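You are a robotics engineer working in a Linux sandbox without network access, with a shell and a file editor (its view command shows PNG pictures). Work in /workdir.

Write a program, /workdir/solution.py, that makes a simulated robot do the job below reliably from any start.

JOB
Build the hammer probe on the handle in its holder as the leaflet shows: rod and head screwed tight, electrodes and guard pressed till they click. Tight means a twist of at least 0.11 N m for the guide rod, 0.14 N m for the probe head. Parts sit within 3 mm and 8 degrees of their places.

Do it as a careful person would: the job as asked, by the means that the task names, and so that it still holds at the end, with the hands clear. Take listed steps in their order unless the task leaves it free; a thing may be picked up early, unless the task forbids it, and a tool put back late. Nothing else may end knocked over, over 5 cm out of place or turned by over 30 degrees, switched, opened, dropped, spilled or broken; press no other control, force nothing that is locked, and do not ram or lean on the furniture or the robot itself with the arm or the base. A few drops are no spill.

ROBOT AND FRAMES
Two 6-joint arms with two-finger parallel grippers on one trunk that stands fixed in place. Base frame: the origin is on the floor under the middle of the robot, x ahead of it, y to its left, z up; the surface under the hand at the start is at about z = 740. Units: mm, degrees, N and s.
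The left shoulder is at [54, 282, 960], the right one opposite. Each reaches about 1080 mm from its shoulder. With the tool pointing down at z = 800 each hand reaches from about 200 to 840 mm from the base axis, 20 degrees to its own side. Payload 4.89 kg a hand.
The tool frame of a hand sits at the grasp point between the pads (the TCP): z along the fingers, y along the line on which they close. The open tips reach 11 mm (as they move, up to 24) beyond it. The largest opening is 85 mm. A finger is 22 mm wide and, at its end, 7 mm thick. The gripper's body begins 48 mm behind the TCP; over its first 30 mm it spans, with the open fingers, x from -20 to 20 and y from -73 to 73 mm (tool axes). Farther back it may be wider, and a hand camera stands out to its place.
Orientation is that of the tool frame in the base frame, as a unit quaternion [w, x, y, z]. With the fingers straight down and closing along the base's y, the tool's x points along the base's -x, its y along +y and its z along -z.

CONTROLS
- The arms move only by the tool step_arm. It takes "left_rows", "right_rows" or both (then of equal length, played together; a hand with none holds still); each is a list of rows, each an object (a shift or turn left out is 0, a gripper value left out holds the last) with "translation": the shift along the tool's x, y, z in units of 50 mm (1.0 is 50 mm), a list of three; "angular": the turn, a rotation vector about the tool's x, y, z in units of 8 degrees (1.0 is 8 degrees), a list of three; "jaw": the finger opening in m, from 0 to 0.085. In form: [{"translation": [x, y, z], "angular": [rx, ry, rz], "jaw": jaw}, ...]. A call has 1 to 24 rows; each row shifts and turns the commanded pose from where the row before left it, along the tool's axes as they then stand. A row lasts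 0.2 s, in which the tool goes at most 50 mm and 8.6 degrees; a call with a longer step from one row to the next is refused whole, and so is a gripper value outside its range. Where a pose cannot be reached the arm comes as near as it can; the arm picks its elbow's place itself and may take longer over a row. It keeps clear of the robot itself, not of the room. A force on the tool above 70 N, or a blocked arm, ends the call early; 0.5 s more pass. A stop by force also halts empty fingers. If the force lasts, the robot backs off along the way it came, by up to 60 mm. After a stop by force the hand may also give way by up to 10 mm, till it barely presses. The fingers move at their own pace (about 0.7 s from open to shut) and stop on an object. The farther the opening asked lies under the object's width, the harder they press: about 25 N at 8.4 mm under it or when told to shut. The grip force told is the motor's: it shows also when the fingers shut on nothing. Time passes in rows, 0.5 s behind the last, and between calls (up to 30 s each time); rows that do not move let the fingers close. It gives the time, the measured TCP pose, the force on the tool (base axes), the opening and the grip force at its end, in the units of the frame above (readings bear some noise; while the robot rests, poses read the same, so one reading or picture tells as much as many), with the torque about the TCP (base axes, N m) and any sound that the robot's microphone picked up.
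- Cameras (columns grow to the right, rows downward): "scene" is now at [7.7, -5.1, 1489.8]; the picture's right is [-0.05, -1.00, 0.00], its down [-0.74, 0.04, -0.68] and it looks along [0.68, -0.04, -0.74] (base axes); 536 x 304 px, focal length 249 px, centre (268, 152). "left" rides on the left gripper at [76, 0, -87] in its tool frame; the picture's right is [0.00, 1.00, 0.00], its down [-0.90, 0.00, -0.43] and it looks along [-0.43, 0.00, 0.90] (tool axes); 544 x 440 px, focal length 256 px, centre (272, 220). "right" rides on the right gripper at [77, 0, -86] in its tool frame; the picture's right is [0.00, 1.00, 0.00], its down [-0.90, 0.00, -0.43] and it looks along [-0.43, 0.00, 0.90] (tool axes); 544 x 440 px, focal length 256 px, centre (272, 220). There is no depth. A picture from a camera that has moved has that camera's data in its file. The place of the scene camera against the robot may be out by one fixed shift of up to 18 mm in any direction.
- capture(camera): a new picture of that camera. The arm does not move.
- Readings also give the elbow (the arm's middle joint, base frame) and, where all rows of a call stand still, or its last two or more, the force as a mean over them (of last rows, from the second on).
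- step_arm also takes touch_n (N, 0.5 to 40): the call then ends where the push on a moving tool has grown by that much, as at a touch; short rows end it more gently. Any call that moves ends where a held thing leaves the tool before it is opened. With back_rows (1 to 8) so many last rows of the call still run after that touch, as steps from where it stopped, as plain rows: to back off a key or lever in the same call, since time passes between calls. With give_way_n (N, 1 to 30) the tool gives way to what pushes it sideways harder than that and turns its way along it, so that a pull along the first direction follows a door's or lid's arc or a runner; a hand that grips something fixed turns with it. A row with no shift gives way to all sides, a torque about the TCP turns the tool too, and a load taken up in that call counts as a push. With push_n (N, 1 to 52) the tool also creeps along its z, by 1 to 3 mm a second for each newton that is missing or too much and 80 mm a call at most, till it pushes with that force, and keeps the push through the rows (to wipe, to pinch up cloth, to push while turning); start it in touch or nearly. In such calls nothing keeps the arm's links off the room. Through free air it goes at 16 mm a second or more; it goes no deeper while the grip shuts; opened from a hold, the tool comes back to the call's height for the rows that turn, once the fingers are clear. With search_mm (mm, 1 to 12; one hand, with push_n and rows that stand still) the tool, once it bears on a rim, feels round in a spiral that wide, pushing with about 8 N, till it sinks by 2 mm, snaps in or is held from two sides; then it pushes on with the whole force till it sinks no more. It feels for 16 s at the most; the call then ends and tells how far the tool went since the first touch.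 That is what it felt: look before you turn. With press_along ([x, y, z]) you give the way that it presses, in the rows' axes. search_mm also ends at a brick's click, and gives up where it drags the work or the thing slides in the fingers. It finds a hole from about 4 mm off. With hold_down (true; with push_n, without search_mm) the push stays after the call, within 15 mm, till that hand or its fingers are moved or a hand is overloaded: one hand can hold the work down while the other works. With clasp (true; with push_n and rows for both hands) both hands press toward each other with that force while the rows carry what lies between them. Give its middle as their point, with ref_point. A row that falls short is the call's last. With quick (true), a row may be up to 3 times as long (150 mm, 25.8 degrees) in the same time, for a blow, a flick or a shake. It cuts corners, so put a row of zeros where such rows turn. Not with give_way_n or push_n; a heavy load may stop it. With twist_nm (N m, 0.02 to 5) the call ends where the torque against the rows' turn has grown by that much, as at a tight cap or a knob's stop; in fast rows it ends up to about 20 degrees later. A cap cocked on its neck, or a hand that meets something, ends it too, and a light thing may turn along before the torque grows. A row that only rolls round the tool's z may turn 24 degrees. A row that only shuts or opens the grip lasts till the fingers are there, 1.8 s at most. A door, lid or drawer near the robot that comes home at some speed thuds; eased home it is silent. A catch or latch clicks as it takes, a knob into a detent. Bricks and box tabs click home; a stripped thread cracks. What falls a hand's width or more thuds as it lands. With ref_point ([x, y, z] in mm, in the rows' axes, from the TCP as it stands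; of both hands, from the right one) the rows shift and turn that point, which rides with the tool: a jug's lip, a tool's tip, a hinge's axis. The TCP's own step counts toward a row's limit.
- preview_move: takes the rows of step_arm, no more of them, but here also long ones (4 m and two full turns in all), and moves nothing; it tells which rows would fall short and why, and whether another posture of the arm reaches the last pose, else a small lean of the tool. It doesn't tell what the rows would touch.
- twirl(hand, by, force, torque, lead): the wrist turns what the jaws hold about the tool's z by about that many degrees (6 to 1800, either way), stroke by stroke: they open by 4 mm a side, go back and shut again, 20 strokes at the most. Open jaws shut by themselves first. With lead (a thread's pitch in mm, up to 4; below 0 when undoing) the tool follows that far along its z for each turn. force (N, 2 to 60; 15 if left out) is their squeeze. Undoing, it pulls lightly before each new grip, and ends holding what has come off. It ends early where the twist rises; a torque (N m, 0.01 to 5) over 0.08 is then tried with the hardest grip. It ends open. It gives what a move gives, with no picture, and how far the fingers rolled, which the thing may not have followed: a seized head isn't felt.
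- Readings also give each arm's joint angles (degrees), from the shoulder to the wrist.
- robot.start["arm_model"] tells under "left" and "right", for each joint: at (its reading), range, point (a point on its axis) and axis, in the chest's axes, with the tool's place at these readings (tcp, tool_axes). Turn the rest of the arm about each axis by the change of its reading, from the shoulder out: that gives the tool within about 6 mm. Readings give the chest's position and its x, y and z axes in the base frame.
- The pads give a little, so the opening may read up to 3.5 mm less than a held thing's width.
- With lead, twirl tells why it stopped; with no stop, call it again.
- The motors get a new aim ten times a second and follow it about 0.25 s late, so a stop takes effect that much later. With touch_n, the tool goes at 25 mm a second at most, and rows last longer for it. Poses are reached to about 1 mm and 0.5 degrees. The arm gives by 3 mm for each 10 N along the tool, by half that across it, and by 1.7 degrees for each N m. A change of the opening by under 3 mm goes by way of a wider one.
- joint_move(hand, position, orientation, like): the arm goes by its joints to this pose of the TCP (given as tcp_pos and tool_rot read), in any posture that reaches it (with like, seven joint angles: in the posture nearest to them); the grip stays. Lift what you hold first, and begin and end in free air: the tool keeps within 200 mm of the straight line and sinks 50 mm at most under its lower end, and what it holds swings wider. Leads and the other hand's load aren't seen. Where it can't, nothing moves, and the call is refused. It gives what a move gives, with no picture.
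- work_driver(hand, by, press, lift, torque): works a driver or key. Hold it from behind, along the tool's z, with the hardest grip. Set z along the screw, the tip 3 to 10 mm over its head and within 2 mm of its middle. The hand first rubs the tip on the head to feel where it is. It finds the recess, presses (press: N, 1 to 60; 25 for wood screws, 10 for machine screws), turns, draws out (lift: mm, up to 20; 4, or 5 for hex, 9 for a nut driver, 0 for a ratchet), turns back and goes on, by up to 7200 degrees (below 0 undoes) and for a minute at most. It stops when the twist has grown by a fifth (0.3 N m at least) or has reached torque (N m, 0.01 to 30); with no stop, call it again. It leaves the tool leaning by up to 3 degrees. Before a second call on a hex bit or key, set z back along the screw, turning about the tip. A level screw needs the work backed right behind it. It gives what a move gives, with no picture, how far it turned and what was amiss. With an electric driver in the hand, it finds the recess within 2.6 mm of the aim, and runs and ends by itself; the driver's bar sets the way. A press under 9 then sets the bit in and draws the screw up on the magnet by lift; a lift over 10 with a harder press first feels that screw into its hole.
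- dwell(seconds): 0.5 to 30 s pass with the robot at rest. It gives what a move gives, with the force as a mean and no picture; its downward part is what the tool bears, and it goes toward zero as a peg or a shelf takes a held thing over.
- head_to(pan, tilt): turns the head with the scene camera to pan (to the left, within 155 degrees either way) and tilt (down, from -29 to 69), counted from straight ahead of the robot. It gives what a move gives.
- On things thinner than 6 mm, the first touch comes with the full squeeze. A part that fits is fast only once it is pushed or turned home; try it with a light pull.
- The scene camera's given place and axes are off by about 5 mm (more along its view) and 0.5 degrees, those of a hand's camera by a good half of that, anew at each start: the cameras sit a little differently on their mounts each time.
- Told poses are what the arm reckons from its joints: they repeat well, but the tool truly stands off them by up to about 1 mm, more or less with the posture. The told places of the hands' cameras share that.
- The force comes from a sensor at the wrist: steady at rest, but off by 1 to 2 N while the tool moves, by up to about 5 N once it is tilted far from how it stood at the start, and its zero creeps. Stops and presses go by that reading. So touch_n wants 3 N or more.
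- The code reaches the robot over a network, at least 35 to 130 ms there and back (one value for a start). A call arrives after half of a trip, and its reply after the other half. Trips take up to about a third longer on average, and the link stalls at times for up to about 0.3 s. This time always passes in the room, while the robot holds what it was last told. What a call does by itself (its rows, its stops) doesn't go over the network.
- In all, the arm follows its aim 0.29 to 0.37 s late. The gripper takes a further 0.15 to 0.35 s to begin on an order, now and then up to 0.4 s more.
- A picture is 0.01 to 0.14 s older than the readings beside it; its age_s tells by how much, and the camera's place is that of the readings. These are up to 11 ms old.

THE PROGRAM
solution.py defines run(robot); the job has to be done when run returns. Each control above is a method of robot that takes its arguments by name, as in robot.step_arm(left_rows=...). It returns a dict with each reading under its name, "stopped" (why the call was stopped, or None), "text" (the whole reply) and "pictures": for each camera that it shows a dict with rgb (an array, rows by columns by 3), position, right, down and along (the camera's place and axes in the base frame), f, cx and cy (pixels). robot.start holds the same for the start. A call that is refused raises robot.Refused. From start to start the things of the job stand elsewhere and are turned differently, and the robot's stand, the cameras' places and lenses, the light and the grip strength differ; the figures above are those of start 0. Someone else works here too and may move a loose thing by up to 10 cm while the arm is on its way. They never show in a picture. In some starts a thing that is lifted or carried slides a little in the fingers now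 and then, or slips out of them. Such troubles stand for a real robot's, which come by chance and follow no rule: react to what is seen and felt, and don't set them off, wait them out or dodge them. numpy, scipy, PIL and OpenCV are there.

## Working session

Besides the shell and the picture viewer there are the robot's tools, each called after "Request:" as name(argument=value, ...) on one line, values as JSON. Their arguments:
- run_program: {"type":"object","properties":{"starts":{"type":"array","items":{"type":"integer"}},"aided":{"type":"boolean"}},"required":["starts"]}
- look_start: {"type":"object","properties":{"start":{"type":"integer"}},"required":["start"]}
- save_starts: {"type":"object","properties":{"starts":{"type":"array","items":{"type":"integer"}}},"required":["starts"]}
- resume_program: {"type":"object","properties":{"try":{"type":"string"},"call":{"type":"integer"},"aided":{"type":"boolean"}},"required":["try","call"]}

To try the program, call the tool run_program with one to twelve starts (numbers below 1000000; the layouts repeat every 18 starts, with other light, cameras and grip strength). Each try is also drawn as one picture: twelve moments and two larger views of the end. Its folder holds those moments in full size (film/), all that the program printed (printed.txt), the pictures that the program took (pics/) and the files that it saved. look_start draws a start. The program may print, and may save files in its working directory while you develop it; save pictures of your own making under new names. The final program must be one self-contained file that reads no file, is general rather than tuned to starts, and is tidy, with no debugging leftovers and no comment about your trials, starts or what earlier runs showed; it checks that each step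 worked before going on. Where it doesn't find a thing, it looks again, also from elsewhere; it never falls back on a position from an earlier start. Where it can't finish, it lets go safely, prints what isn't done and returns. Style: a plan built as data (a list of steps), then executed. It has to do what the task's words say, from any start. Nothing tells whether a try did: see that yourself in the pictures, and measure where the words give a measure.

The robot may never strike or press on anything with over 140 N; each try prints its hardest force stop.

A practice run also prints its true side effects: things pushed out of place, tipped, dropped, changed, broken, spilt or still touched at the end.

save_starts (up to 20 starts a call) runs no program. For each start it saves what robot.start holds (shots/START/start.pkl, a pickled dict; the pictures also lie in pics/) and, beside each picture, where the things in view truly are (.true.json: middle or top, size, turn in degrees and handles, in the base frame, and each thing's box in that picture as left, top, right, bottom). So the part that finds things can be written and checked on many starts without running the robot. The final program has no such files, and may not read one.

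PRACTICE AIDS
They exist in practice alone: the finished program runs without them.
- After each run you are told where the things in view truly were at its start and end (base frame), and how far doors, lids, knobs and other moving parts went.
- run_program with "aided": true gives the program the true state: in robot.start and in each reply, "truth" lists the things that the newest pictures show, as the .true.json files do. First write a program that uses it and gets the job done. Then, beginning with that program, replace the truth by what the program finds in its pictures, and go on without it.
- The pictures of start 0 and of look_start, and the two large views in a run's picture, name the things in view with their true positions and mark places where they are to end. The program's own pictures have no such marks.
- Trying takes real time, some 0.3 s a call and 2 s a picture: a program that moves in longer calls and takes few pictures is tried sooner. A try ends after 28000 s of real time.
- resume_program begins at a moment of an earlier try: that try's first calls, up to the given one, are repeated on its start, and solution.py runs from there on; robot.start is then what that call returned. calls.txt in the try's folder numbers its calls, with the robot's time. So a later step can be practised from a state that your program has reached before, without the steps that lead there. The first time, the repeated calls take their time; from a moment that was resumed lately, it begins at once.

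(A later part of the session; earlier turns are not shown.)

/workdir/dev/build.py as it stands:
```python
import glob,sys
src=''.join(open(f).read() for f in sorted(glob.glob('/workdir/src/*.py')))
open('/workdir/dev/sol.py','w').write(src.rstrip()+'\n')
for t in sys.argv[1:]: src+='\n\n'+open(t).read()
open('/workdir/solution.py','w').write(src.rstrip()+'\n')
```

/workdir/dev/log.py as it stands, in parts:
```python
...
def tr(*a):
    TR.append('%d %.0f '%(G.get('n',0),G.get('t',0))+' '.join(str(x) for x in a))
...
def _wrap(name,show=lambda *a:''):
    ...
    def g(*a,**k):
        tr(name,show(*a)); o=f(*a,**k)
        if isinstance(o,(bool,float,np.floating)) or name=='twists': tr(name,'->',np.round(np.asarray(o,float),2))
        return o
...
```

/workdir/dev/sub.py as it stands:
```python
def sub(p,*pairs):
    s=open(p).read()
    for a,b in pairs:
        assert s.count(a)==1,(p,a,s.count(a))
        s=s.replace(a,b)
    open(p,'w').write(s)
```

Request:
run_program(starts=[40,41,42,43,44,45,46,47,48,49,50,51], aided=true)

```text
start 40: the program ran to its end; ended at 147 s after 82 calls; force stops 0; side effects: hp handle is still touched; hp rod is still touched; picture: runs/022_start40/film.png
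truly, at the start (base frame, mm): rubber buffer middle [567.0, -153.0, 755.0], turned -44.0 degrees; rubber buffer middle [792.0, -43.0, 755.0], turned 40.0 degrees; slide weight middle [679.0, 124.0, 780.0], turned 50.0 degrees; guide rod middle [589.0, 143.0, 771.0], turned 0.0 degrees; probe head middle [823.0, 149.0, 763.0], turned 100.0 degrees; electrode middle [779.0, -140.0, 771.0], turned 110.0 degrees; electrode middle [692.0, -167.0, 771.0], turned 46.0 degrees; electrode guard middle [583.0, -46.0, 777.0], turned -36.0 degrees; red long-sleeved top middle [750.0, 398.0, 768.0], its own corners (two of the hem, then the upper outer ends) [[763.0, 314.0, 744.0], [719.0, 323.0, 741.0], [677.0, 402.0, 755.0], [748.0, 458.0, 755.0]], the middle of its top edge [669.0, 419.0, 753.0], 15% lying open; folded teal t-shirt middle [623.0, -458.0, 771.0], turned -89.0 degrees; folded teal t-shirt middle [616.0, -453.0, 750.0], turned -91.0 degrees; probe handle middle [710.0, -20.0, 788.0], turned -90.0 degrees; hammer probe parts board middle [680.0, -20.0, 761.0], turned -90.0 degrees
truly, at the end (base frame, mm): rubber buffer middle [567.0, -153.0, 755.0], turned -44.0 degrees; rubber buffer middle [792.0, -43.0, 755.0], turned 40.0 degrees; slide weight middle [679.0, 124.0, 780.0], turned 50.0 degrees; guide rod middle [710.0, -20.0, 892.0], turned 114.0 degrees; probe head middle [823.0, 149.0, 763.0], turned 100.0 degrees; electrode middle [779.0, -140.0, 771.0], turned 110.0 degrees; electrode middle [692.0, -167.0, 771.0], turned 46.0 degrees; electrode guard middle [583.0, -46.0, 777.0], turned -36.0 degrees; probe handle middle [710.0, -20.0, 789.0], turned -90.0 degrees; hammer probe parts board middle [680.0, -20.0, 761.0], turned -90.0 degrees; hammer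 probe leaflet middle [1057.0, 24.0, 873.0], turned -82.0 degrees; red long-sleeved top middle [750.0, 398.0, 768.0], its own corners (two of the hem, then the upper outer ends) [[763.0, 314.0, 744.0], [719.0, 323.0, 741.0], [677.0, 402.0, 755.0], [748.0, 458.0, 755.0]], the middle of its top edge [669.0, 419.0, 753.0], 15% lying open
'twists': tr(name,'->',np.round(o,2))
                                                                              ~~~~~~~~^^^^^
    return _wrapfunc(a, 'round', decimals=decimals, out=out)
    return _wrapit(obj, method, *args, **kwds)
    result = getattr(arr, method)(*args, **kwds)
numpy._core._exceptions._UFuncOutputCastingError: Cannot cast ufunc 'multiply' output from dtype('float64') to dtype('bool') with casting rule 'same_kind'

sim 147 real 362 cpu 15 calls 82

start 41: the program ran to its end; ended at 135 s after 81 calls; force stops 0; side effects: hp handle is still touched; hp rod is still touched; picture: runs/022_start41/film.png
truly, at the start (base frame, mm): rubber buffer middle [595.0, 14.0, 755.0], turned 179.0 degrees; rubber buffer middle [575.0, -219.0, 755.0], turned -139.0 degrees; slide weight middle [933.0, 116.0, 771.0], turned 40.0 degrees; guide rod middle [639.0, 143.0, 771.0], turned 0.0 degrees; probe head middle [771.0, -172.0, 763.0], turned 89.0 degrees; electrode middle [657.0, -295.0, 771.0], turned 81.0 degrees; electrode guard middle [627.0, -154.0, 777.0], turned 144.0 degrees; folded teal t-shirt middle [673.0, -458.0, 771.0], turned -89.0 degrees; folded teal t-shirt middle [666.0, -453.0, 750.0], turned -91.0 degrees; probe handle middle [760.0, -20.0, 788.0], turned -90.0 degrees; hammer probe parts board middle [730.0, -20.0, 761.0], turned -90.0 degrees; yellow t-shirt middle [893.0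, -445.0, 769.0], its own corners (two of the hem, then the upper outer ends) [[942.0, -465.0, 742.0], [876.0, -460.0, 741.0], [808.0, -466.0, 741.0], [959.0, -407.0, 741.0]], the middle of its top edge [839.0, -430.0, 762.0], 20% lying open
truly, at the end (base frame, mm): rubber buffer middle [595.0, 14.0, 755.0], turned 179.0 degrees; rubber buffer middle [575.0, -219.0, 755.0], turned -139.0 degrees; guide rod middle [762.0, -21.0, 892.0], turned 117.0 degrees; probe head middle [771.0, -172.0, 763.0], turned 89.0 degrees; electrode middle [897.0, -85.0, 771.0], turned 21.0 degrees; electrode middle [657.0, -295.0, 771.0], turned 81.0 degrees; electrode guard middle [627.0, -154.0, 777.0], turned 144.0 degrees; probe handle middle [761.0, -20.0, 788.0], turned -89.0 degrees; hammer probe parts board middle [730.0, -20.0, 761.0], turned -90.0 degrees; hammer probe leaflet middle [1149.0, -81.0, 873.0], turned -105.0 degrees; red long-sleeved top middle [800.0, 398.0, 768.0], its own corners (two of the hem, then the upper outer ends) [[813.0, 314.0, 744.0], [769.0, 323.0, 741.0], [727.0, 402.0, 755.0], [798.0, 458.0, 755.0]], the middle of its top edge [719.0, 419.0, 753.0], 15% lying open
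'twists': tr(name,'->',np.round(o,2))
                                                                              ~~~~~~~~^^^^^
    return _wrapfunc(a, 'round', decimals=decimals, out=out)
    return _wrapit(obj, method, *args, **kwds)
    result = getattr(arr, method)(*args, **kwds)
numpy._core._exceptions._UFuncOutputCastingError: Cannot cast ufunc 'multiply' output from dtype('float64') to dtype('bool') with casting rule 'same_kind'

sim 135 real 328 cpu 15 calls 81

start 42: the program ran to its end; ended at 145 s after 81 calls; force stops 0; side effects: hp handle is still touched; hp rod is still touched; picture: runs/022_start42/film.png
truly, at the start (base frame, mm): rubber buffer middle [642.0, -18.0, 755.0], turned -163.0 degrees; rubber buffer middle [802.0, 6.0, 755.0], turned -173.0 degrees; slide weight middle [801.0, 265.0, 780.0], turned 150.0 degrees; guide rod middle [589.0, 243.0, 771.0], turned 0.0 degrees; probe head middle [533.0, 1.0, 763.0], turned 83.0 degrees; electrode middle [584.0, 92.0, 771.0], turned 94.0 degrees; electrode middle [810.0, -202.0, 771.0], turned 43.0 degrees; electrode guard middle [630.0, 66.0, 777.0], turned -94.0 degrees; probe handle middle [710.0, 80.0, 788.0], turned -90.0 degrees; hammer probe parts board middle [680.0, 80.0, 761.0], turned -90.0 degrees; folded teal t-shirt middle [623.0, -358.0, 771.0], turned -89.0 degrees; red long-sleeved top middle [750.0, 498.0, 768.0], its own corners (two of the hem, then the upper outer ends) [[763.0, 414.0, 744.0], [719.0, 423.0, 741.0], [677.0, 502.0, 755.0], [748.0, 558.0, 755.0]], the middle of its top edge [669.0, 519.0, 753.0], 15% lying open; folded teal t-shirt middle [617.0, -353.0, 750.0], turned -91.0 degrees
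truly, at the end (base frame, mm): rubber buffer middle [642.0, -18.0, 755.0], turned -163.0 degrees; rubber buffer middle [802.0, 6.0, 755.0], turned -173.0 degrees; guide rod middle [712.0, 81.0, 892.0], turned 124.0 degrees; probe head middle [533.0, 1.0, 763.0], turned 83.0 degrees; electrode middle [584.0, 92.0, 771.0], turned 94.0 degrees; electrode middle [810.0, -202.0, 771.0], turned 43.0 degrees; electrode guard middle [630.0, 66.0, 777.0], turned -94.0 degrees; probe handle middle [711.0, 80.0, 789.0], turned -89.0 degrees; hammer probe parts board middle [680.0, 80.0, 761.0], turned -90.0 degrees; hammer probe leaflet middle [1079.0, 41.0, 873.0], turned -82.0 degrees; red long-sleeved top middle [750.0, 498.0, 768.0], its own corners (two of the hem, then the upper outer ends) [[763.0, 414.0, 744.0], [719.0, 423.0, 741.0], [677.0, 502.0, 755.0], [748.0, 558.0, 755.0]], the middle of its top edge [669.0, 519.0, 753.0], 15% lying open
'twists': tr(name,'->',np.round(o,2))
                                                                              ~~~~~~~~^^^^^
    return _wrapfunc(a, 'round', decimals=decimals, out=out)
    return _wrapit(obj, method, *args, **kwds)
    result = getattr(arr, method)(*args, **kwds)
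numpy._core._exceptions._UFuncOutputCastingError: Cannot cast ufunc 'multiply' output from dtype('float64') to dtype('bool') with casting rule 'same_kind'

sim 145 real 354 cpu 15 calls 81

start 43: the program ran to its end; ended at 143 s after 81 calls; force stops 0; side effects: hp handle is still touched; hp rod is still touched; picture: runs/022_start43/film.png
truly, at the start (base frame, mm): rubber buffer middle [857.0, -147.0, 752.0], turned -23.0 degrees; rubber buffer middle [819.0, -291.0, 755.0], turned -60.0 degrees; slide weight middle [530.0, 59.0, 780.0], turned -121.0 degrees; guide rod middle [589.0, 143.0, 771.0], turned 0.0 degrees; probe head middle [841.0, -24.0, 763.0], turned 160.0 degrees; electrode middle [501.0, -110.0, 762.0], turned 78.0 degrees; electrode middle [603.0, -99.0, 771.0], turned 157.0 degrees; electrode guard middle [757.0, -208.0, 777.0], turned 30.0 degrees; folded teal t-shirt middle [623.0, -458.0, 771.0], turned -89.0 degrees; folded teal t-shirt middle [617.0, -452.0, 750.0], turned -91.0 degrees; yellow t-shirt middle [844.0, -445.0, 769.0], its own corners (two of the hem, then the upper outer ends) [[892.0, -465.0, 742.0], [826.0, -459.0, 741.0], [758.0, -465.0, 741.0], [909.0, -407.0, 741.0]], the middle of its top edge [789.0, -430.0, 762.0], 20% lying open; probe handle middle [710.0, -20.0, 788.0], turned -90.0 degrees; hammer probe parts board middle [680.0, -20.0, 761.0], turned -90.0 degrees
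truly, at the end (base frame, mm): rubber buffer middle [857.0, -147.0, 752.0], turned -23.0 degrees; rubber buffer middle [819.0, -291.0, 755.0], turned -60.0 degrees; slide weight middle [530.0, 59.0, 780.0], turned -121.0 degrees; guide rod middle [710.0, -19.0, 892.0], turned 116.0 degrees; probe head middle [841.0, -24.0, 763.0], turned 160.0 degrees; electrode middle [603.0, -99.0, 771.0], turned 157.0 degrees; electrode guard middle [757.0, -208.0, 777.0], turned 30.0 degrees; probe handle middle [710.0, -20.0, 789.0], turned -90.0 degrees; hammer probe parts board middle [680.0, -20.0, 761.0], turned -90.0 degrees; hammer probe leaflet middle [1079.0, -45.0, 873.0], turned -80.0 degrees; red long-sleeved top middle [750.0, 398.0, 768.0], its own corners (two of the hem, then the upper outer ends) [[763.0, 314.0, 744.0], [719.0, 323.0, 741.0], [677.0, 402.0, 755.0], [748.0, 458.0, 755.0]], the middle of its top edge [669.0, 419.0, 753.0], 15% lying open
'twists': tr(name,'->',np.round(o,2))
                                                                              ~~~~~~~~^^^^^
    return _wrapfunc(a, 'round', decimals=decimals, out=out)
    return _wrapit(obj, method, *args, **kwds)
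    result = getattr(arr, method)(*args, **kwds)
numpy._core._exceptions._UFuncOutputCastingError: Cannot cast ufunc 'multiply' output from dtype('float64') to dtype('bool') with casting rule 'same_kind'

sim 143 real 358 cpu 15 calls 81

start 44: the program ran to its end; ended at 145 s after 81 calls; force stops 0; side effects: hp handle is still touched; hp rod is still touched; picture: runs/022_start44/film.png
truly, at the start (base frame, mm): rubber buffer middle [708.0, 155.0, 755.0], turned 78.0 degrees; rubber buffer middle [675.0, -352.0, 755.0], turned -41.0 degrees; slide weight middle [822.0, 161.0, 780.0], turned -56.0 degrees; guide rod middle [639.0, 93.0, 771.0], turned 0.0 degrees; probe head middle [542.0, -150.0, 760.0], turned -102.0 degrees; electrode middle [799.0, -160.0, 771.0], turned 123.0 degrees; electrode middle [657.0, -166.0, 771.0], turned 65.0 degrees; electrode guard middle [666.0, -25.0, 777.0], turned 14.0 degrees; probe handle middle [760.0, -70.0, 788.0], turned -90.0 degrees; hammer probe parts board middle [730.0, -70.0, 761.0], turned -90.0 degrees; folded teal t-shirt middle [673.0, -508.0, 771.0], turned -89.0 degrees; folded teal t-shirt middle [666.0, -503.0, 750.0], turned -91.0 degrees
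truly, at the end (base frame, mm): rubber buffer middle [708.0, 155.0, 755.0], turned 78.0 degrees; rubber buffer middle [675.0, -352.0, 755.0], turned -41.0 degrees; guide rod middle [761.0, -71.0, 893.0], turned 108.0 degrees; probe head middle [542.0, -150.0, 760.0], turned -102.0 degrees; electrode middle [799.0, -160.0, 771.0], turned 123.0 degrees; electrode middle [657.0, -166.0, 771.0], turned 65.0 degrees; electrode guard middle [666.0, -25.0, 777.0], turned 14.0 degrees; probe handle middle [760.0, -70.0, 789.0], turned -90.0 degrees; hammer probe parts board middle [730.0, -70.0, 761.0], turned -90.0 degrees; hammer probe leaflet middle [1091.0, -163.0, 873.0], turned -102.0 degrees; red long-sleeved top middle [800.0, 348.0, 768.0], its own corners (two of the hem, then the upper outer ends) [[813.0, 264.0, 744.0], [769.0, 273.0, 741.0], [727.0, 352.0, 755.0], [798.0, 408.0, 755.0]], the middle of its top edge [719.0, 369.0, 753.0], 15% lying open
'twists': tr(name,'->',np.round(o,2))
                                                                              ~~~~~~~~^^^^^
    return _wrapfunc(a, 'round', decimals=decimals, out=out)
    return _wrapit(obj, method, *args, **kwds)
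    result = getattr(arr, method)(*args, **kwds)
numpy._core._exceptions._UFuncOutputCastingError: Cannot cast ufunc 'multiply' output from dtype('float64') to dtype('bool') with casting rule 'same_kind'

sim 145 real 345 cpu 13 calls 81

start 45: the program ran to its end; ended at 143 s after 80 calls; force stops 0; side effects: hp handle is still touched; hp rod is still touched; picture: runs/022_start45/film.png
truly, at the start (base frame, mm): rubber buffer middle [506.0, 33.0, 753.0], turned -56.0 degrees; rubber buffer middle [525.0, -213.0, 755.0], turned -60.0 degrees; slide weight middle [683.0, 150.0, 780.0], turned -40.0 degrees; guide rod middle [589.0, 93.0, 771.0], turned 0.0 degrees; probe head middle [828.0, -127.0, 763.0], turned -164.0 degrees; electrode middle [825.0, -306.0, 771.0], turned 31.0 degrees; electrode middle [524.0, -150.0, 771.0], turned -130.0 degrees; electrode guard middle [758.0, -357.0, 777.0], turned -107.0 degrees; folded teal t-shirt middle [623.0, -508.0, 771.0], turned -89.0 degrees; folded teal t-shirt middle [616.0, -503.0, 750.0], turned -91.0 degrees; red long-sleeved top middle [750.0, 348.0, 768.0], its own corners (two of the hem, then the upper outer ends) [[763.0, 264.0, 744.0], [719.0, 273.0, 741.0], [677.0, 352.0, 755.0], [748.0, 408.0, 755.0]], the middle of its top edge [669.0, 369.0, 753.0], 15% lying open; yellow t-shirt middle [843.0, -495.0, 769.0], its own corners (two of the hem, then the upper outer ends) [[892.0, -515.0, 742.0], [826.0, -510.0, 741.0], [758.0, -516.0, 741.0], [909.0, -457.0, 741.0]], the middle of its top edge [789.0, -480.0, 762.0], 20% lying open; probe handle middle [710.0, -70.0, 788.0], turned -90.0 degrees; hammer probe parts board middle [680.0, -70.0, 761.0], turned -90.0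 degrees
truly, at the end (base frame, mm): rubber buffer middle [506.0, 33.0, 753.0], turned -56.0 degrees; rubber buffer middle [525.0, -213.0, 755.0], turned -60.0 degrees; slide weight middle [683.0, 150.0, 780.0], turned -40.0 degrees; guide rod middle [712.0, -69.0, 892.0], turned 112.0 degrees; probe head middle [828.0, -127.0, 763.0], turned -164.0 degrees; electrode middle [825.0, -306.0, 771.0], turned 31.0 degrees; electrode guard middle [758.0, -357.0, 777.0], turned -107.0 degrees; probe handle middle [711.0, -70.0, 789.0], turned -89.0 degrees; hammer probe parts board middle [680.0, -70.0, 761.0], turned -90.0 degrees; hammer probe leaflet middle [1090.0, -42.0, 873.0], turned -81.0 degrees; red long-sleeved top middle [750.0, 348.0, 768.0], its own corners (two of the hem, then the upper outer ends) [[763.0, 264.0, 744.0], [719.0, 273.0, 741.0], [677.0, 352.0, 755.0], [748.0, 408.0, 755.0]], the middle of its top edge [669.0, 369.0, 753.0], 15% lying open
'twists': tr(name,'->',np.round(o,2))
                                                                              ~~~~~~~~^^^^^
    return _wrapfunc(a, 'round', decimals=decimals, out=out)
    return _wrapit(obj, method, *args, **kwds)
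    result = getattr(arr, method)(*args, **kwds)
numpy._core._exceptions._UFuncOutputCastingError: Cannot cast ufunc 'multiply' output from dtype('float64') to dtype('bool') with casting rule 'same_kind'

sim 143 real 355 cpu 15 calls 80

start 46: the program ran to its end; ended at 136 s after 81 calls; force stops 0; side effects: hp handle is still touched; hp rod is still touched; picture: runs/022_start46/film.png
truly, at the start (base frame, mm): rubber buffer middle [588.0, -15.0, 755.0], turned -132.0 degrees; rubber buffer middle [550.0, -248.0, 755.0], turned -51.0 degrees; slide weight middle [656.0, 168.0, 780.0], turned 34.0 degrees; guide rod middle [589.0, 93.0, 771.0], turned 0.0 degrees; probe head middle [625.0, -109.0, 763.0], turned -39.0 degrees; electrode middle [792.0, -112.0, 771.0], turned -104.0 degrees; electrode middle [561.0, -131.0, 771.0], turned -143.0 degrees; electrode guard middle [881.0, -274.0, 768.0], turned -141.0 degrees; red long-sleeved top middle [750.0, 348.0, 768.0], its own corners (two of the hem, then the upper outer ends) [[763.0, 264.0, 744.0], [719.0, 273.0, 741.0], [677.0, 352.0, 755.0], [748.0, 408.0, 755.0]], the middle of its top edge [669.0, 369.0, 753.0], 15% lying open; probe handle middle [710.0, -70.0, 788.0], turned -90.0 degrees; folded teal t-shirt middle [623.0, -508.0, 771.0], turned -89.0 degrees; hammer probe parts board middle [680.0, -70.0, 761.0], turned -90.0 degrees; folded teal t-shirt middle [616.0, -503.0, 750.0], turned -91.0 degrees
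truly, at the end (base frame, mm): rubber buffer middle [550.0, -248.0, 755.0], turned -51.0 degrees; slide weight middle [656.0, 168.0, 780.0], turned 34.0 degrees; guide rod middle [711.0, -70.0, 892.0], turned 111.0 degrees; probe head middle [625.0, -109.0, 763.0], turned -39.0 degrees; electrode middle [792.0, -112.0, 771.0], turned -104.0 degrees; electrode middle [561.0, -131.0, 771.0], turned -143.0 degrees; electrode guard middle [881.0, -274.0, 768.0], turned -141.0 degrees; probe handle middle [710.0, -70.0, 789.0], turned -90.0 degrees; hammer probe parts board middle [680.0, -70.0, 761.0], turned -90.0 degrees; hammer probe leaflet middle [1076.0, -7.0, 873.0], turned -103.0 degrees; red long-sleeved top middle [750.0, 348.0, 768.0], its own corners (two of the hem, then the upper outer ends) [[763.0, 264.0, 744.0], [719.0, 273.0, 741.0], [677.0, 352.0, 755.0], [748.0, 408.0, 755.0]], the middle of its top edge [669.0, 369.0, 753.0], 15% lying open
'twists': tr(name,'->',np.round(o,2))
                                                                              ~~~~~~~~^^^^^
    return _wrapfunc(a, 'round', decimals=decimals, out=out)
    return _wrapit(obj, method, *args, **kwds)
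    result = getattr(arr, method)(*args, **kwds)
numpy._core._exceptions._UFuncOutputCastingError: Cannot cast ufunc 'multiply' output from dtype('float64') to dtype('bool') with casting rule 'same_kind'

sim 136 real 323 cpu 14 calls 81

start 47: the program ran to its end; ended at 148 s after 83 calls; force stops 0; side effects: hp handle is still touched; hp rod is still touched; picture: runs/022_start47/film.png
truly, at the start (base frame, mm): rubber buffer middle [696.0, 200.0, 755.0], turned 28.0 degrees; rubber buffer middle [656.0, -86.0, 755.0], turned -76.0 degrees; slide weight middle [593.0, 297.0, 780.0], turned -76.0 degrees; guide rod middle [589.0, 193.0, 771.0], turned 0.0 degrees; probe head middle [720.0, -37.0, 763.0], turned -21.0 degrees; electrode middle [646.0, -33.0, 771.0], turned 168.0 degrees; electrode middle [596.0, 17.0, 771.0], turned -123.0 degrees; electrode guard middle [741.0, -230.0, 777.0], turned 140.0 degrees; red long-sleeved top middle [750.0, 448.0, 768.0], its own corners (two of the hem, then the upper outer ends) [[763.0, 364.0, 744.0], [719.0, 373.0, 741.0], [677.0, 452.0, 755.0], [748.0, 508.0, 755.0]], the middle of its top edge [669.0, 469.0, 753.0], 15% lying open; probe handle middle [710.0, 30.0, 788.0], turned -90.0 degrees; hammer probe parts board middle [680.0, 30.0, 761.0], turned -90.0 degrees; folded teal t-shirt middle [623.0, -408.0, 771.0], turned -89.0 degrees; folded teal t-shirt middle [617.0, -403.0, 750.0], turned -91.0 degrees
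truly, at the end (base frame, mm): rubber buffer middle [696.0, 200.0, 755.0], turned 28.0 degrees; rubber buffer middle [656.0, -86.0, 755.0], turned -76.0 degrees; slide weight middle [593.0, 297.0, 780.0], turned -76.0 degrees; guide rod middle [712.0, 30.0, 893.0], turned 119.0 degrees; probe head middle [720.0, -37.0, 763.0], turned -21.0 degrees; electrode middle [646.0, -33.0, 771.0], turned 168.0 degrees; electrode middle [596.0, 17.0, 771.0], turned -123.0 degrees; electrode guard middle [741.0, -230.0, 777.0], turned 140.0 degrees; probe handle middle [711.0, 30.0, 789.0], turned -89.0 degrees; hammer probe parts board middle [680.0, 30.0, 761.0], turned -90.0 degrees; hammer probe leaflet middle [1075.0, 118.0, 873.0], turned -105.0 degrees; red long-sleeved top middle [750.0, 448.0, 768.0], its own corners (two of the hem, then the upper outer ends) [[763.0, 364.0, 744.0], [719.0, 373.0, 741.0], [677.0, 452.0, 755.0], [748.0, 508.0, 755.0]], the middle of its top edge [669.0, 469.0, 753.0], 15% lying open
'twists': tr(name,'->',np.round(o,2))
                                                                              ~~~~~~~~^^^^^
    return _wrapfunc(a, 'round', decimals=decimals, out=out)
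    return _wrapit(obj, method, *args, **kwds)
    result = getattr(arr, method)(*args, **kwds)
numpy._core._exceptions._UFuncOutputCastingError: Cannot cast ufunc 'multiply' output from dtype('float64') to dtype('bool') with casting rule 'same_kind'

sim 148 real 352 cpu 15 calls 83

start 48: the program ran to its end; ended at 144 s after 81 calls; force stops 0; side effects: hp handle is still touched; hp rod is still touched; picture: runs/022_start48/film.png
truly, at the start (base frame, mm): rubber buffer middle [519.0, 185.0, 755.0], turned 141.0 degrees; rubber buffer middle [790.0, 91.0, 755.0], turned 146.0 degrees; slide weight middle [599.0, 6.0, 780.0], turned 151.0 degrees; guide rod middle [589.0, 243.0, 771.0], turned 0.0 degrees; probe head middle [857.0, -164.0, 762.0], turned -97.0 degrees; electrode middle [562.0, 52.0, 771.0], turned 100.0 degrees; electrode middle [696.0, 149.0, 771.0], turned -162.0 degrees; electrode guard middle [815.0, 15.0, 777.0], turned 71.0 degrees; folded teal t-shirt middle [623.0, -358.0, 771.0], turned -89.0 degrees; folded teal t-shirt middle [617.0, -353.0, 750.0], turned -91.0 degrees; yellow t-shirt middle [843.0, -345.0, 769.0], its own corners (two of the hem, then the upper outer ends) [[892.0, -365.0, 742.0], [826.0, -360.0, 741.0], [758.0, -366.0, 741.0], [909.0, -307.0, 741.0]], the middle of its top edge [789.0, -330.0, 762.0], 20% lying open; probe handle middle [710.0, 80.0, 788.0], turned -90.0 degrees; hammer probe parts board middle [680.0, 80.0, 761.0], turned -90.0 degrees
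truly, at the end (base frame, mm): rubber buffer middle [519.0, 185.0, 755.0], turned 141.0 degrees; rubber buffer middle [790.0, 91.0, 755.0], turned 146.0 degrees; slide weight middle [599.0, 6.0, 780.0], turned 151.0 degrees; guide rod middle [712.0, 81.0, 892.0], turned 123.0 degrees; probe head middle [857.0, -164.0, 762.0], turned -97.0 degrees; electrode middle [562.0, 52.0, 771.0], turned 100.0 degrees; electrode middle [696.0, 149.0, 771.0], turned -162.0 degrees; electrode guard middle [815.0, 15.0, 777.0], turned 71.0 degrees; probe handle middle [711.0, 80.0, 789.0], turned -89.0 degrees; hammer probe parts board middle [680.0, 80.0, 761.0], turned -90.0 degrees; hammer probe leaflet middle [1095.0, 151.0, 873.0], turned -105.0 degrees; red long-sleeved top middle [750.0, 498.0, 768.0], its own corners (two of the hem, then the upper outer ends) [[763.0, 414.0, 744.0], [719.0, 423.0, 741.0], [677.0, 502.0, 755.0], [748.0, 558.0, 755.0]], the middle of its top edge [669.0, 519.0, 753.0], 15% lying open
'twists': tr(name,'->',np.round(o,2))
                                                                              ~~~~~~~~^^^^^
    return _wrapfunc(a, 'round', decimals=decimals, out=out)
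    return _wrapit(obj, method, *args, **kwds)
    result = getattr(arr, method)(*args, **kwds)
numpy._core._exceptions._UFuncOutputCastingError: Cannot cast ufunc 'multiply' output from dtype('float64') to dtype('bool') with casting rule 'same_kind'

sim 144 real 357 cpu 15 calls 81

start 49: the program ran to its end; ended at 148 s after 81 calls; force stops 0; side effects: hp handle is still touched; hp rod is still touched; picture: runs/022_start49/film.png
truly, at the start (base frame, mm): rubber buffer middle [722.0, -80.0, 755.0], turned 160.0 degrees; rubber buffer middle [826.0, 176.0, 755.0], turned 138.0 degrees; slide weight middle [764.0, 237.0, 780.0], turned -68.0 degrees; guide rod middle [589.0, 143.0, 771.0], turned 0.0 degrees; probe head middle [500.0, 38.0, 761.0], turned 70.0 degrees; electrode middle [672.0, 7.0, 771.0], turned -97.0 degrees; electrode middle [627.0, -126.0, 771.0], turned 134.0 degrees; electrode guard middle [598.0, -182.0, 777.0], turned -12.0 degrees; red long-sleeved top middle [750.0, 398.0, 768.0], its own corners (two of the hem, then the upper outer ends) [[763.0, 314.0, 744.0], [719.0, 323.0, 741.0], [677.0, 402.0, 755.0], [748.0, 458.0, 755.0]], the middle of its top edge [669.0, 419.0, 753.0], 15% lying open; folded teal t-shirt middle [623.0, -458.0, 771.0], turned -89.0 degrees; probe handle middle [710.0, -20.0, 788.0], turned -90.0 degrees; folded teal t-shirt middle [616.0, -453.0, 750.0], turned -91.0 degrees; hammer probe parts board middle [680.0, -20.0, 761.0], turned -90.0 degrees
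truly, at the end (base frame, mm): rubber buffer middle [722.0, -80.0, 755.0], turned 160.0 degrees; guide rod middle [712.0, -20.0, 893.0], turned 118.0 degrees; probe head middle [500.0, 38.0, 761.0], turned 70.0 degrees; electrode middle [672.0, 7.0, 771.0], turned -97.0 degrees; electrode middle [627.0, -126.0, 771.0], turned 134.0 degrees; electrode guard middle [598.0, -182.0, 777.0], turned -12.0 degrees; probe handle middle [711.0, -20.0, 789.0], turned -89.0 degrees; hammer probe parts board middle [680.0, -20.0, 761.0], turned -90.0 degrees; hammer probe leaflet middle [1074.0, -66.0, 873.0], turned -103.0 degrees; red long-sleeved top middle [750.0, 398.0, 768.0], its own corners (two of the hem, then the upper outer ends) [[763.0, 314.0, 744.0], [719.0, 323.0, 741.0], [677.0, 402.0, 755.0], [748.0, 458.0, 755.0]], the middle of its top edge [669.0, 419.0, 753.0], 15% lying open
'twists': tr(name,'->',np.round(o,2))
                                                                              ~~~~~~~~^^^^^
    return _wrapfunc(a, 'round', decimals=decimals, out=out)
    return _wrapit(obj, method, *args, **kwds)
    result = getattr(arr, method)(*args, **kwds)
numpy._core._exceptions._UFuncOutputCastingError: Cannot cast ufunc 'multiply' output from dtype('float64') to dtype('bool') with casting rule 'same_kind'

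sim 148 real 354 cpu 15 calls 81

start 50: the program ran to its end; ended at 147 s after 82 calls; force stops 0; side effects: hp handle is still touched; hp rod is still touched; picture: runs/022_start50/film.png
truly, at the start (base frame, mm): rubber buffer middle [830.0, 175.0, 755.0], turned -135.0 degrees; rubber buffer middle [641.0, -26.0, 755.0], turned 166.0 degrees; slide weight middle [832.0, 272.0, 780.0], turned 173.0 degrees; guide rod middle [589.0, 193.0, 771.0], turned 0.0 degrees; probe head middle [889.0, -18.0, 754.0], turned 65.0 degrees; electrode middle [577.0, 24.0, 771.0], turned 127.0 degrees; electrode middle [762.0, 86.0, 771.0], turned -111.0 degrees; electrode guard middle [580.0, -98.0, 777.0], turned -67.0 degrees; red long-sleeved top middle [750.0, 448.0, 768.0], its own corners (two of the hem, then the upper outer ends) [[763.0, 364.0, 744.0], [719.0, 373.0, 741.0], [677.0, 452.0, 755.0], [748.0, 508.0, 755.0]], the middle of its top edge [669.0, 469.0, 753.0], 15% lying open; probe handle middle [710.0, 30.0, 788.0], turned -90.0 degrees; hammer probe parts board middle [680.0, 30.0, 761.0], turned -90.0 degrees; folded teal t-shirt middle [623.0, -408.0, 771.0], turned -89.0 degrees; folded teal t-shirt middle [617.0, -403.0, 750.0], turned -91.0 degrees
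truly, at the end (base frame, mm): rubber buffer middle [641.0, -26.0, 755.0], turned 166.0 degrees; guide rod middle [711.0, 30.0, 892.0], turned 120.0 degrees; probe head middle [889.0, -18.0, 754.0], turned 65.0 degrees; electrode middle [577.0, 24.0, 771.0], turned 127.0 degrees; electrode middle [762.0, 86.0, 771.0], turned -111.0 degrees; electrode guard middle [580.0, -98.0, 777.0], turned -67.0 degrees; probe handle middle [710.0, 30.0, 789.0], turned -90.0 degrees; hammer probe parts board middle [680.0, 30.0, 761.0], turned -90.0 degrees; hammer probe leaflet middle [1046.0, 49.0, 873.0], turned -91.0 degrees; red long-sleeved top middle [750.0, 448.0, 768.0], its own corners (two of the hem, then the upper outer ends) [[763.0, 364.0, 744.0], [719.0, 373.0, 741.0], [677.0, 452.0, 755.0], [748.0, 508.0, 755.0]], the middle of its top edge [669.0, 469.0, 753.0], 15% lying open
'twists': tr(name,'->',np.round(o,2))
                                                                              ~~~~~~~~^^^^^
    return _wrapfunc(a, 'round', decimals=decimals, out=out)
    return _wrapit(obj, method, *args, **kwds)
    result = getattr(arr, method)(*args, **kwds)
numpy._core._exceptions._UFuncOutputCastingError: Cannot cast ufunc 'multiply' output from dtype('float64') to dtype('bool') with casting rule 'same_kind'

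sim 148 real 337 cpu 14 calls 82

start 51: the program ran to its end; ended at 148 s after 82 calls; force stops 0; side effects: hp handle is still touched; hp rod is still touched; picture: runs/022_start51/film.png
truly, at the start (base frame, mm): rubber buffer middle [862.0, -45.0, 755.0], turned -50.0 degrees; rubber buffer middle [573.0, 42.0, 755.0], turned 58.0 degrees; slide weight middle [686.0, 76.0, 780.0], turned -94.0 degrees; guide rod middle [639.0, 143.0, 771.0], turned 0.0 degrees; probe head middle [916.0, 98.0, 760.0], turned 50.0 degrees; electrode middle [687.0, -197.0, 771.0], turned -116.0 degrees; electrode middle [551.0, -17.0, 762.0], turned 105.0 degrees; electrode guard middle [879.0, -144.0, 777.0], turned 127.0 degrees; probe handle middle [760.0, -20.0, 788.0], turned -90.0 degrees; hammer probe parts board middle [730.0, -20.0, 761.0], turned -90.0 degrees
truly, at the end (base frame, mm): rubber buffer middle [862.0, -45.0, 755.0], turned -50.0 degrees; rubber buffer middle [573.0, 42.0, 755.0], turned 58.0 degrees; slide weight middle [686.0, 76.0, 780.0], turned -94.0 degrees; guide rod middle [761.0, -21.0, 892.0], turned 113.0 degrees; electrode middle [687.0, -197.0, 771.0], turned -116.0 degrees; electrode middle [551.0, -17.0, 762.0], turned 105.0 degrees; electrode guard middle [879.0, -144.0, 777.0], turned 126.0 degrees; probe handle middle [761.0, -20.0, 789.0], turned -90.0 degrees; hammer probe parts board middle [730.0, -20.0, 761.0], turned -90.0 degrees; hammer probe leaflet middle [1100.0, 82.0, 873.0], turned -86.0 degrees; red long-sleeved top middle [800.0, 398.0, 768.0], its own corners (two of the hem, then the upper outer ends) [[813.0, 314.0, 744.0], [769.0, 323.0, 741.0], [727.0, 402.0, 755.0], [798.0, 458.0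, 755.0]], the middle of its top edge [719.0, 419.0, 753.0], 15% lying open
'twists': tr(name,'->',np.round(o,2))
                                                                              ~~~~~~~~^^^^^
    return _wrapfunc(a, 'round', decimals=decimals, out=out)
    return _wrapit(obj, method, *args, **kwds)
    result = getattr(arr, method)(*args, **kwds)
numpy._core._exceptions._UFuncOutputCastingError: Cannot cast ufunc 'multiply' output from dtype('float64') to dtype('bool') with casting rule 'same_kind'

sim 148 real 354 cpu 15 calls 82
```

```bash
cd /workdir && cat > /tmp/e.py <<'EOF'
from sub import sub
sub('/workdir/dev/log.py',("tr(name,'->',np.round(o,2))","tr(name,'->',np.round(np.asarray(o,float),2))"))
EOF
dev/py /tmp/e.py; grep -n "np.round" dev/log.py | cut -c1-160; python dev/build.py dev/log.py; grep -n "180 \* Z \* (pose" solution.py; grep -c "things, 1.2, load=load" solution.py; ls runs | tail -3
```

```text
6:def r1(x): return np.round(np.asarray(x,float),1).tolist()
78:        if isinstance(o,(bool,float,np.floating)) or name=='twists': tr(name,'->',np.round(np.asarray(o,float),2))
1556:        pose = pose @ turn(180 * Z * (pose[0, 0] < 0))
1
022_start49
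022_start50
022_start51
```

Request:
run_program(starts=[40,48], aided=true)

```text
start 40: the program ran to its end; ended at 739 s after 426 calls; force stops 0; side effects: none; picture: runs/023_start40/film.png
truly, at the start (base frame, mm): rubber buffer middle [567.0, -153.0, 755.0], turned -44.0 degrees; rubber buffer middle [792.0, -43.0, 755.0], turned 40.0 degrees; slide weight middle [679.0, 124.0, 780.0], turned 50.0 degrees; guide rod middle [589.0, 143.0, 771.0], turned 0.0 degrees; probe head middle [823.0, 149.0, 763.0], turned 100.0 degrees; electrode middle [779.0, -140.0, 771.0], turned 110.0 degrees; electrode middle [692.0, -167.0, 771.0], turned 46.0 degrees; electrode guard middle [583.0, -46.0, 777.0], turned -36.0 degrees; red long-sleeved top middle [750.0, 398.0, 768.0], its own corners (two of the hem, then the upper outer ends) [[763.0, 314.0, 744.0], [719.0, 323.0, 741.0], [677.0, 402.0, 755.0], [748.0, 458.0, 755.0]], the middle of its top edge [669.0, 419.0, 753.0], 15% lying open; folded teal t-shirt middle [623.0, -458.0, 771.0], turned -89.0 degrees; folded teal t-shirt middle [616.0, -453.0, 750.0], turned -91.0 degrees; probe handle middle [710.0, -20.0, 788.0], turned -90.0 degrees; hammer probe parts board middle [680.0, -20.0, 761.0], turned -90.0 degrees
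truly, at the end (base frame, mm): rubber buffer middle [709.0, -21.0, 920.0], turned -49.0 degrees; rubber buffer middle [710.0, -20.0, 846.0], turned 31.0 degrees; slide weight middle [710.0, -21.0, 883.0], turned 30.0 degrees; guide rod middle [710.0, -20.0, 884.0], turned 69.0 degrees; probe head middle [710.0, -20.0, 954.0], turned -149.0 degrees; electrode middle [720.0, -14.0, 982.0], turned 127.0 degrees; electrode middle [699.0, -27.0, 982.0], turned 92.0 degrees; electrode guard middle [710.0, -20.0, 983.0], turned -35.0 degrees; folded teal t-shirt middle [623.0, -458.0, 771.0], turned -89.0 degrees; folded teal t-shirt middle [616.0, -453.0, 750.0], turned -91.0 degrees; red long-sleeved top middle [750.0, 398.0, 768.0], its own corners (two of the hem, then the upper outer ends) [[763.0, 314.0, 744.0], [719.0, 323.0, 741.0], [677.0, 402.0, 755.0], [748.0, 458.0, 755.0]], the middle of its top edge [669.0, 419.0, 753.0], 15% lying open
sim 739 real 1800 cpu 31 calls 426

start 48: the program ran to its end; ended at 796 s after 444 calls; force stops 0; side effects: none; picture: runs/023_start48/film.png
truly, at the start (base frame, mm): rubber buffer middle [519.0, 185.0, 755.0], turned 141.0 degrees; rubber buffer middle [790.0, 91.0, 755.0], turned 146.0 degrees; slide weight middle [599.0, 6.0, 780.0], turned 151.0 degrees; guide rod middle [589.0, 243.0, 771.0], turned 0.0 degrees; probe head middle [857.0, -164.0, 762.0], turned -97.0 degrees; electrode middle [562.0, 52.0, 771.0], turned 100.0 degrees; electrode middle [696.0, 149.0, 771.0], turned -162.0 degrees; electrode guard middle [815.0, 15.0, 777.0], turned 71.0 degrees; folded teal t-shirt middle [623.0, -358.0, 771.0], turned -89.0 degrees; folded teal t-shirt middle [617.0, -353.0,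 750.0], turned -91.0 degrees; yellow t-shirt middle [843.0, -345.0, 769.0], its own corners (two of the hem, then the upper outer ends) [[892.0, -365.0, 742.0], [826.0, -360.0, 741.0], [758.0, -366.0, 741.0], [909.0, -307.0, 741.0]], the middle of its top edge [789.0, -330.0, 762.0], 20% lying open; probe handle middle [710.0, 80.0, 788.0], turned -90.0 degrees; hammer probe parts board middle [680.0, 80.0, 761.0], turned -90.0 degrees
truly, at the end (base frame, mm): rubber buffer middle [712.0, 80.0, 920.0], turned 133.0 degrees; slide weight middle [712.0, 80.0, 883.0], turned 163.0 degrees; guide rod middle [711.0, 80.0, 884.0], turned 90.0 degrees; probe head middle [711.0, 80.0, 954.0], turned 141.0 degrees; electrode guard middle [711.0, 80.0, 983.0], turned 76.0 degrees; folded teal t-shirt middle [623.0, -358.0, 771.0], turned -89.0 degrees; folded teal t-shirt middle [617.0, -353.0, 750.0], turned -91.0 degrees; red long-sleeved top middle [750.0, 498.0, 768.0], its own corners (two of the hem, then the upper outer ends) [[763.0, 414.0, 744.0], [719.0, 423.0, 741.0], [677.0, 502.0, 755.0], [748.0, 558.0, 755.0]], the middle of its top edge [669.0, 519.0, 753.0], 15% lying open; yellow t-shirt middle [843.0, -345.0, 769.0], its own corners (two of the hem, then the upper outer ends) [[892.0, -365.0, 742.0], [826.0, -360.0, 741.0], [758.0, -366.0, 741.0], [909.0, -307.0, 741.0]], the middle of its top edge [789.0, -330.0, 762.0], 20% lying open
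[354] Setback (press the first electrode into the head): the electrode has shifted in the hand
sim 796 real 1877 cpu 45 calls 444
```

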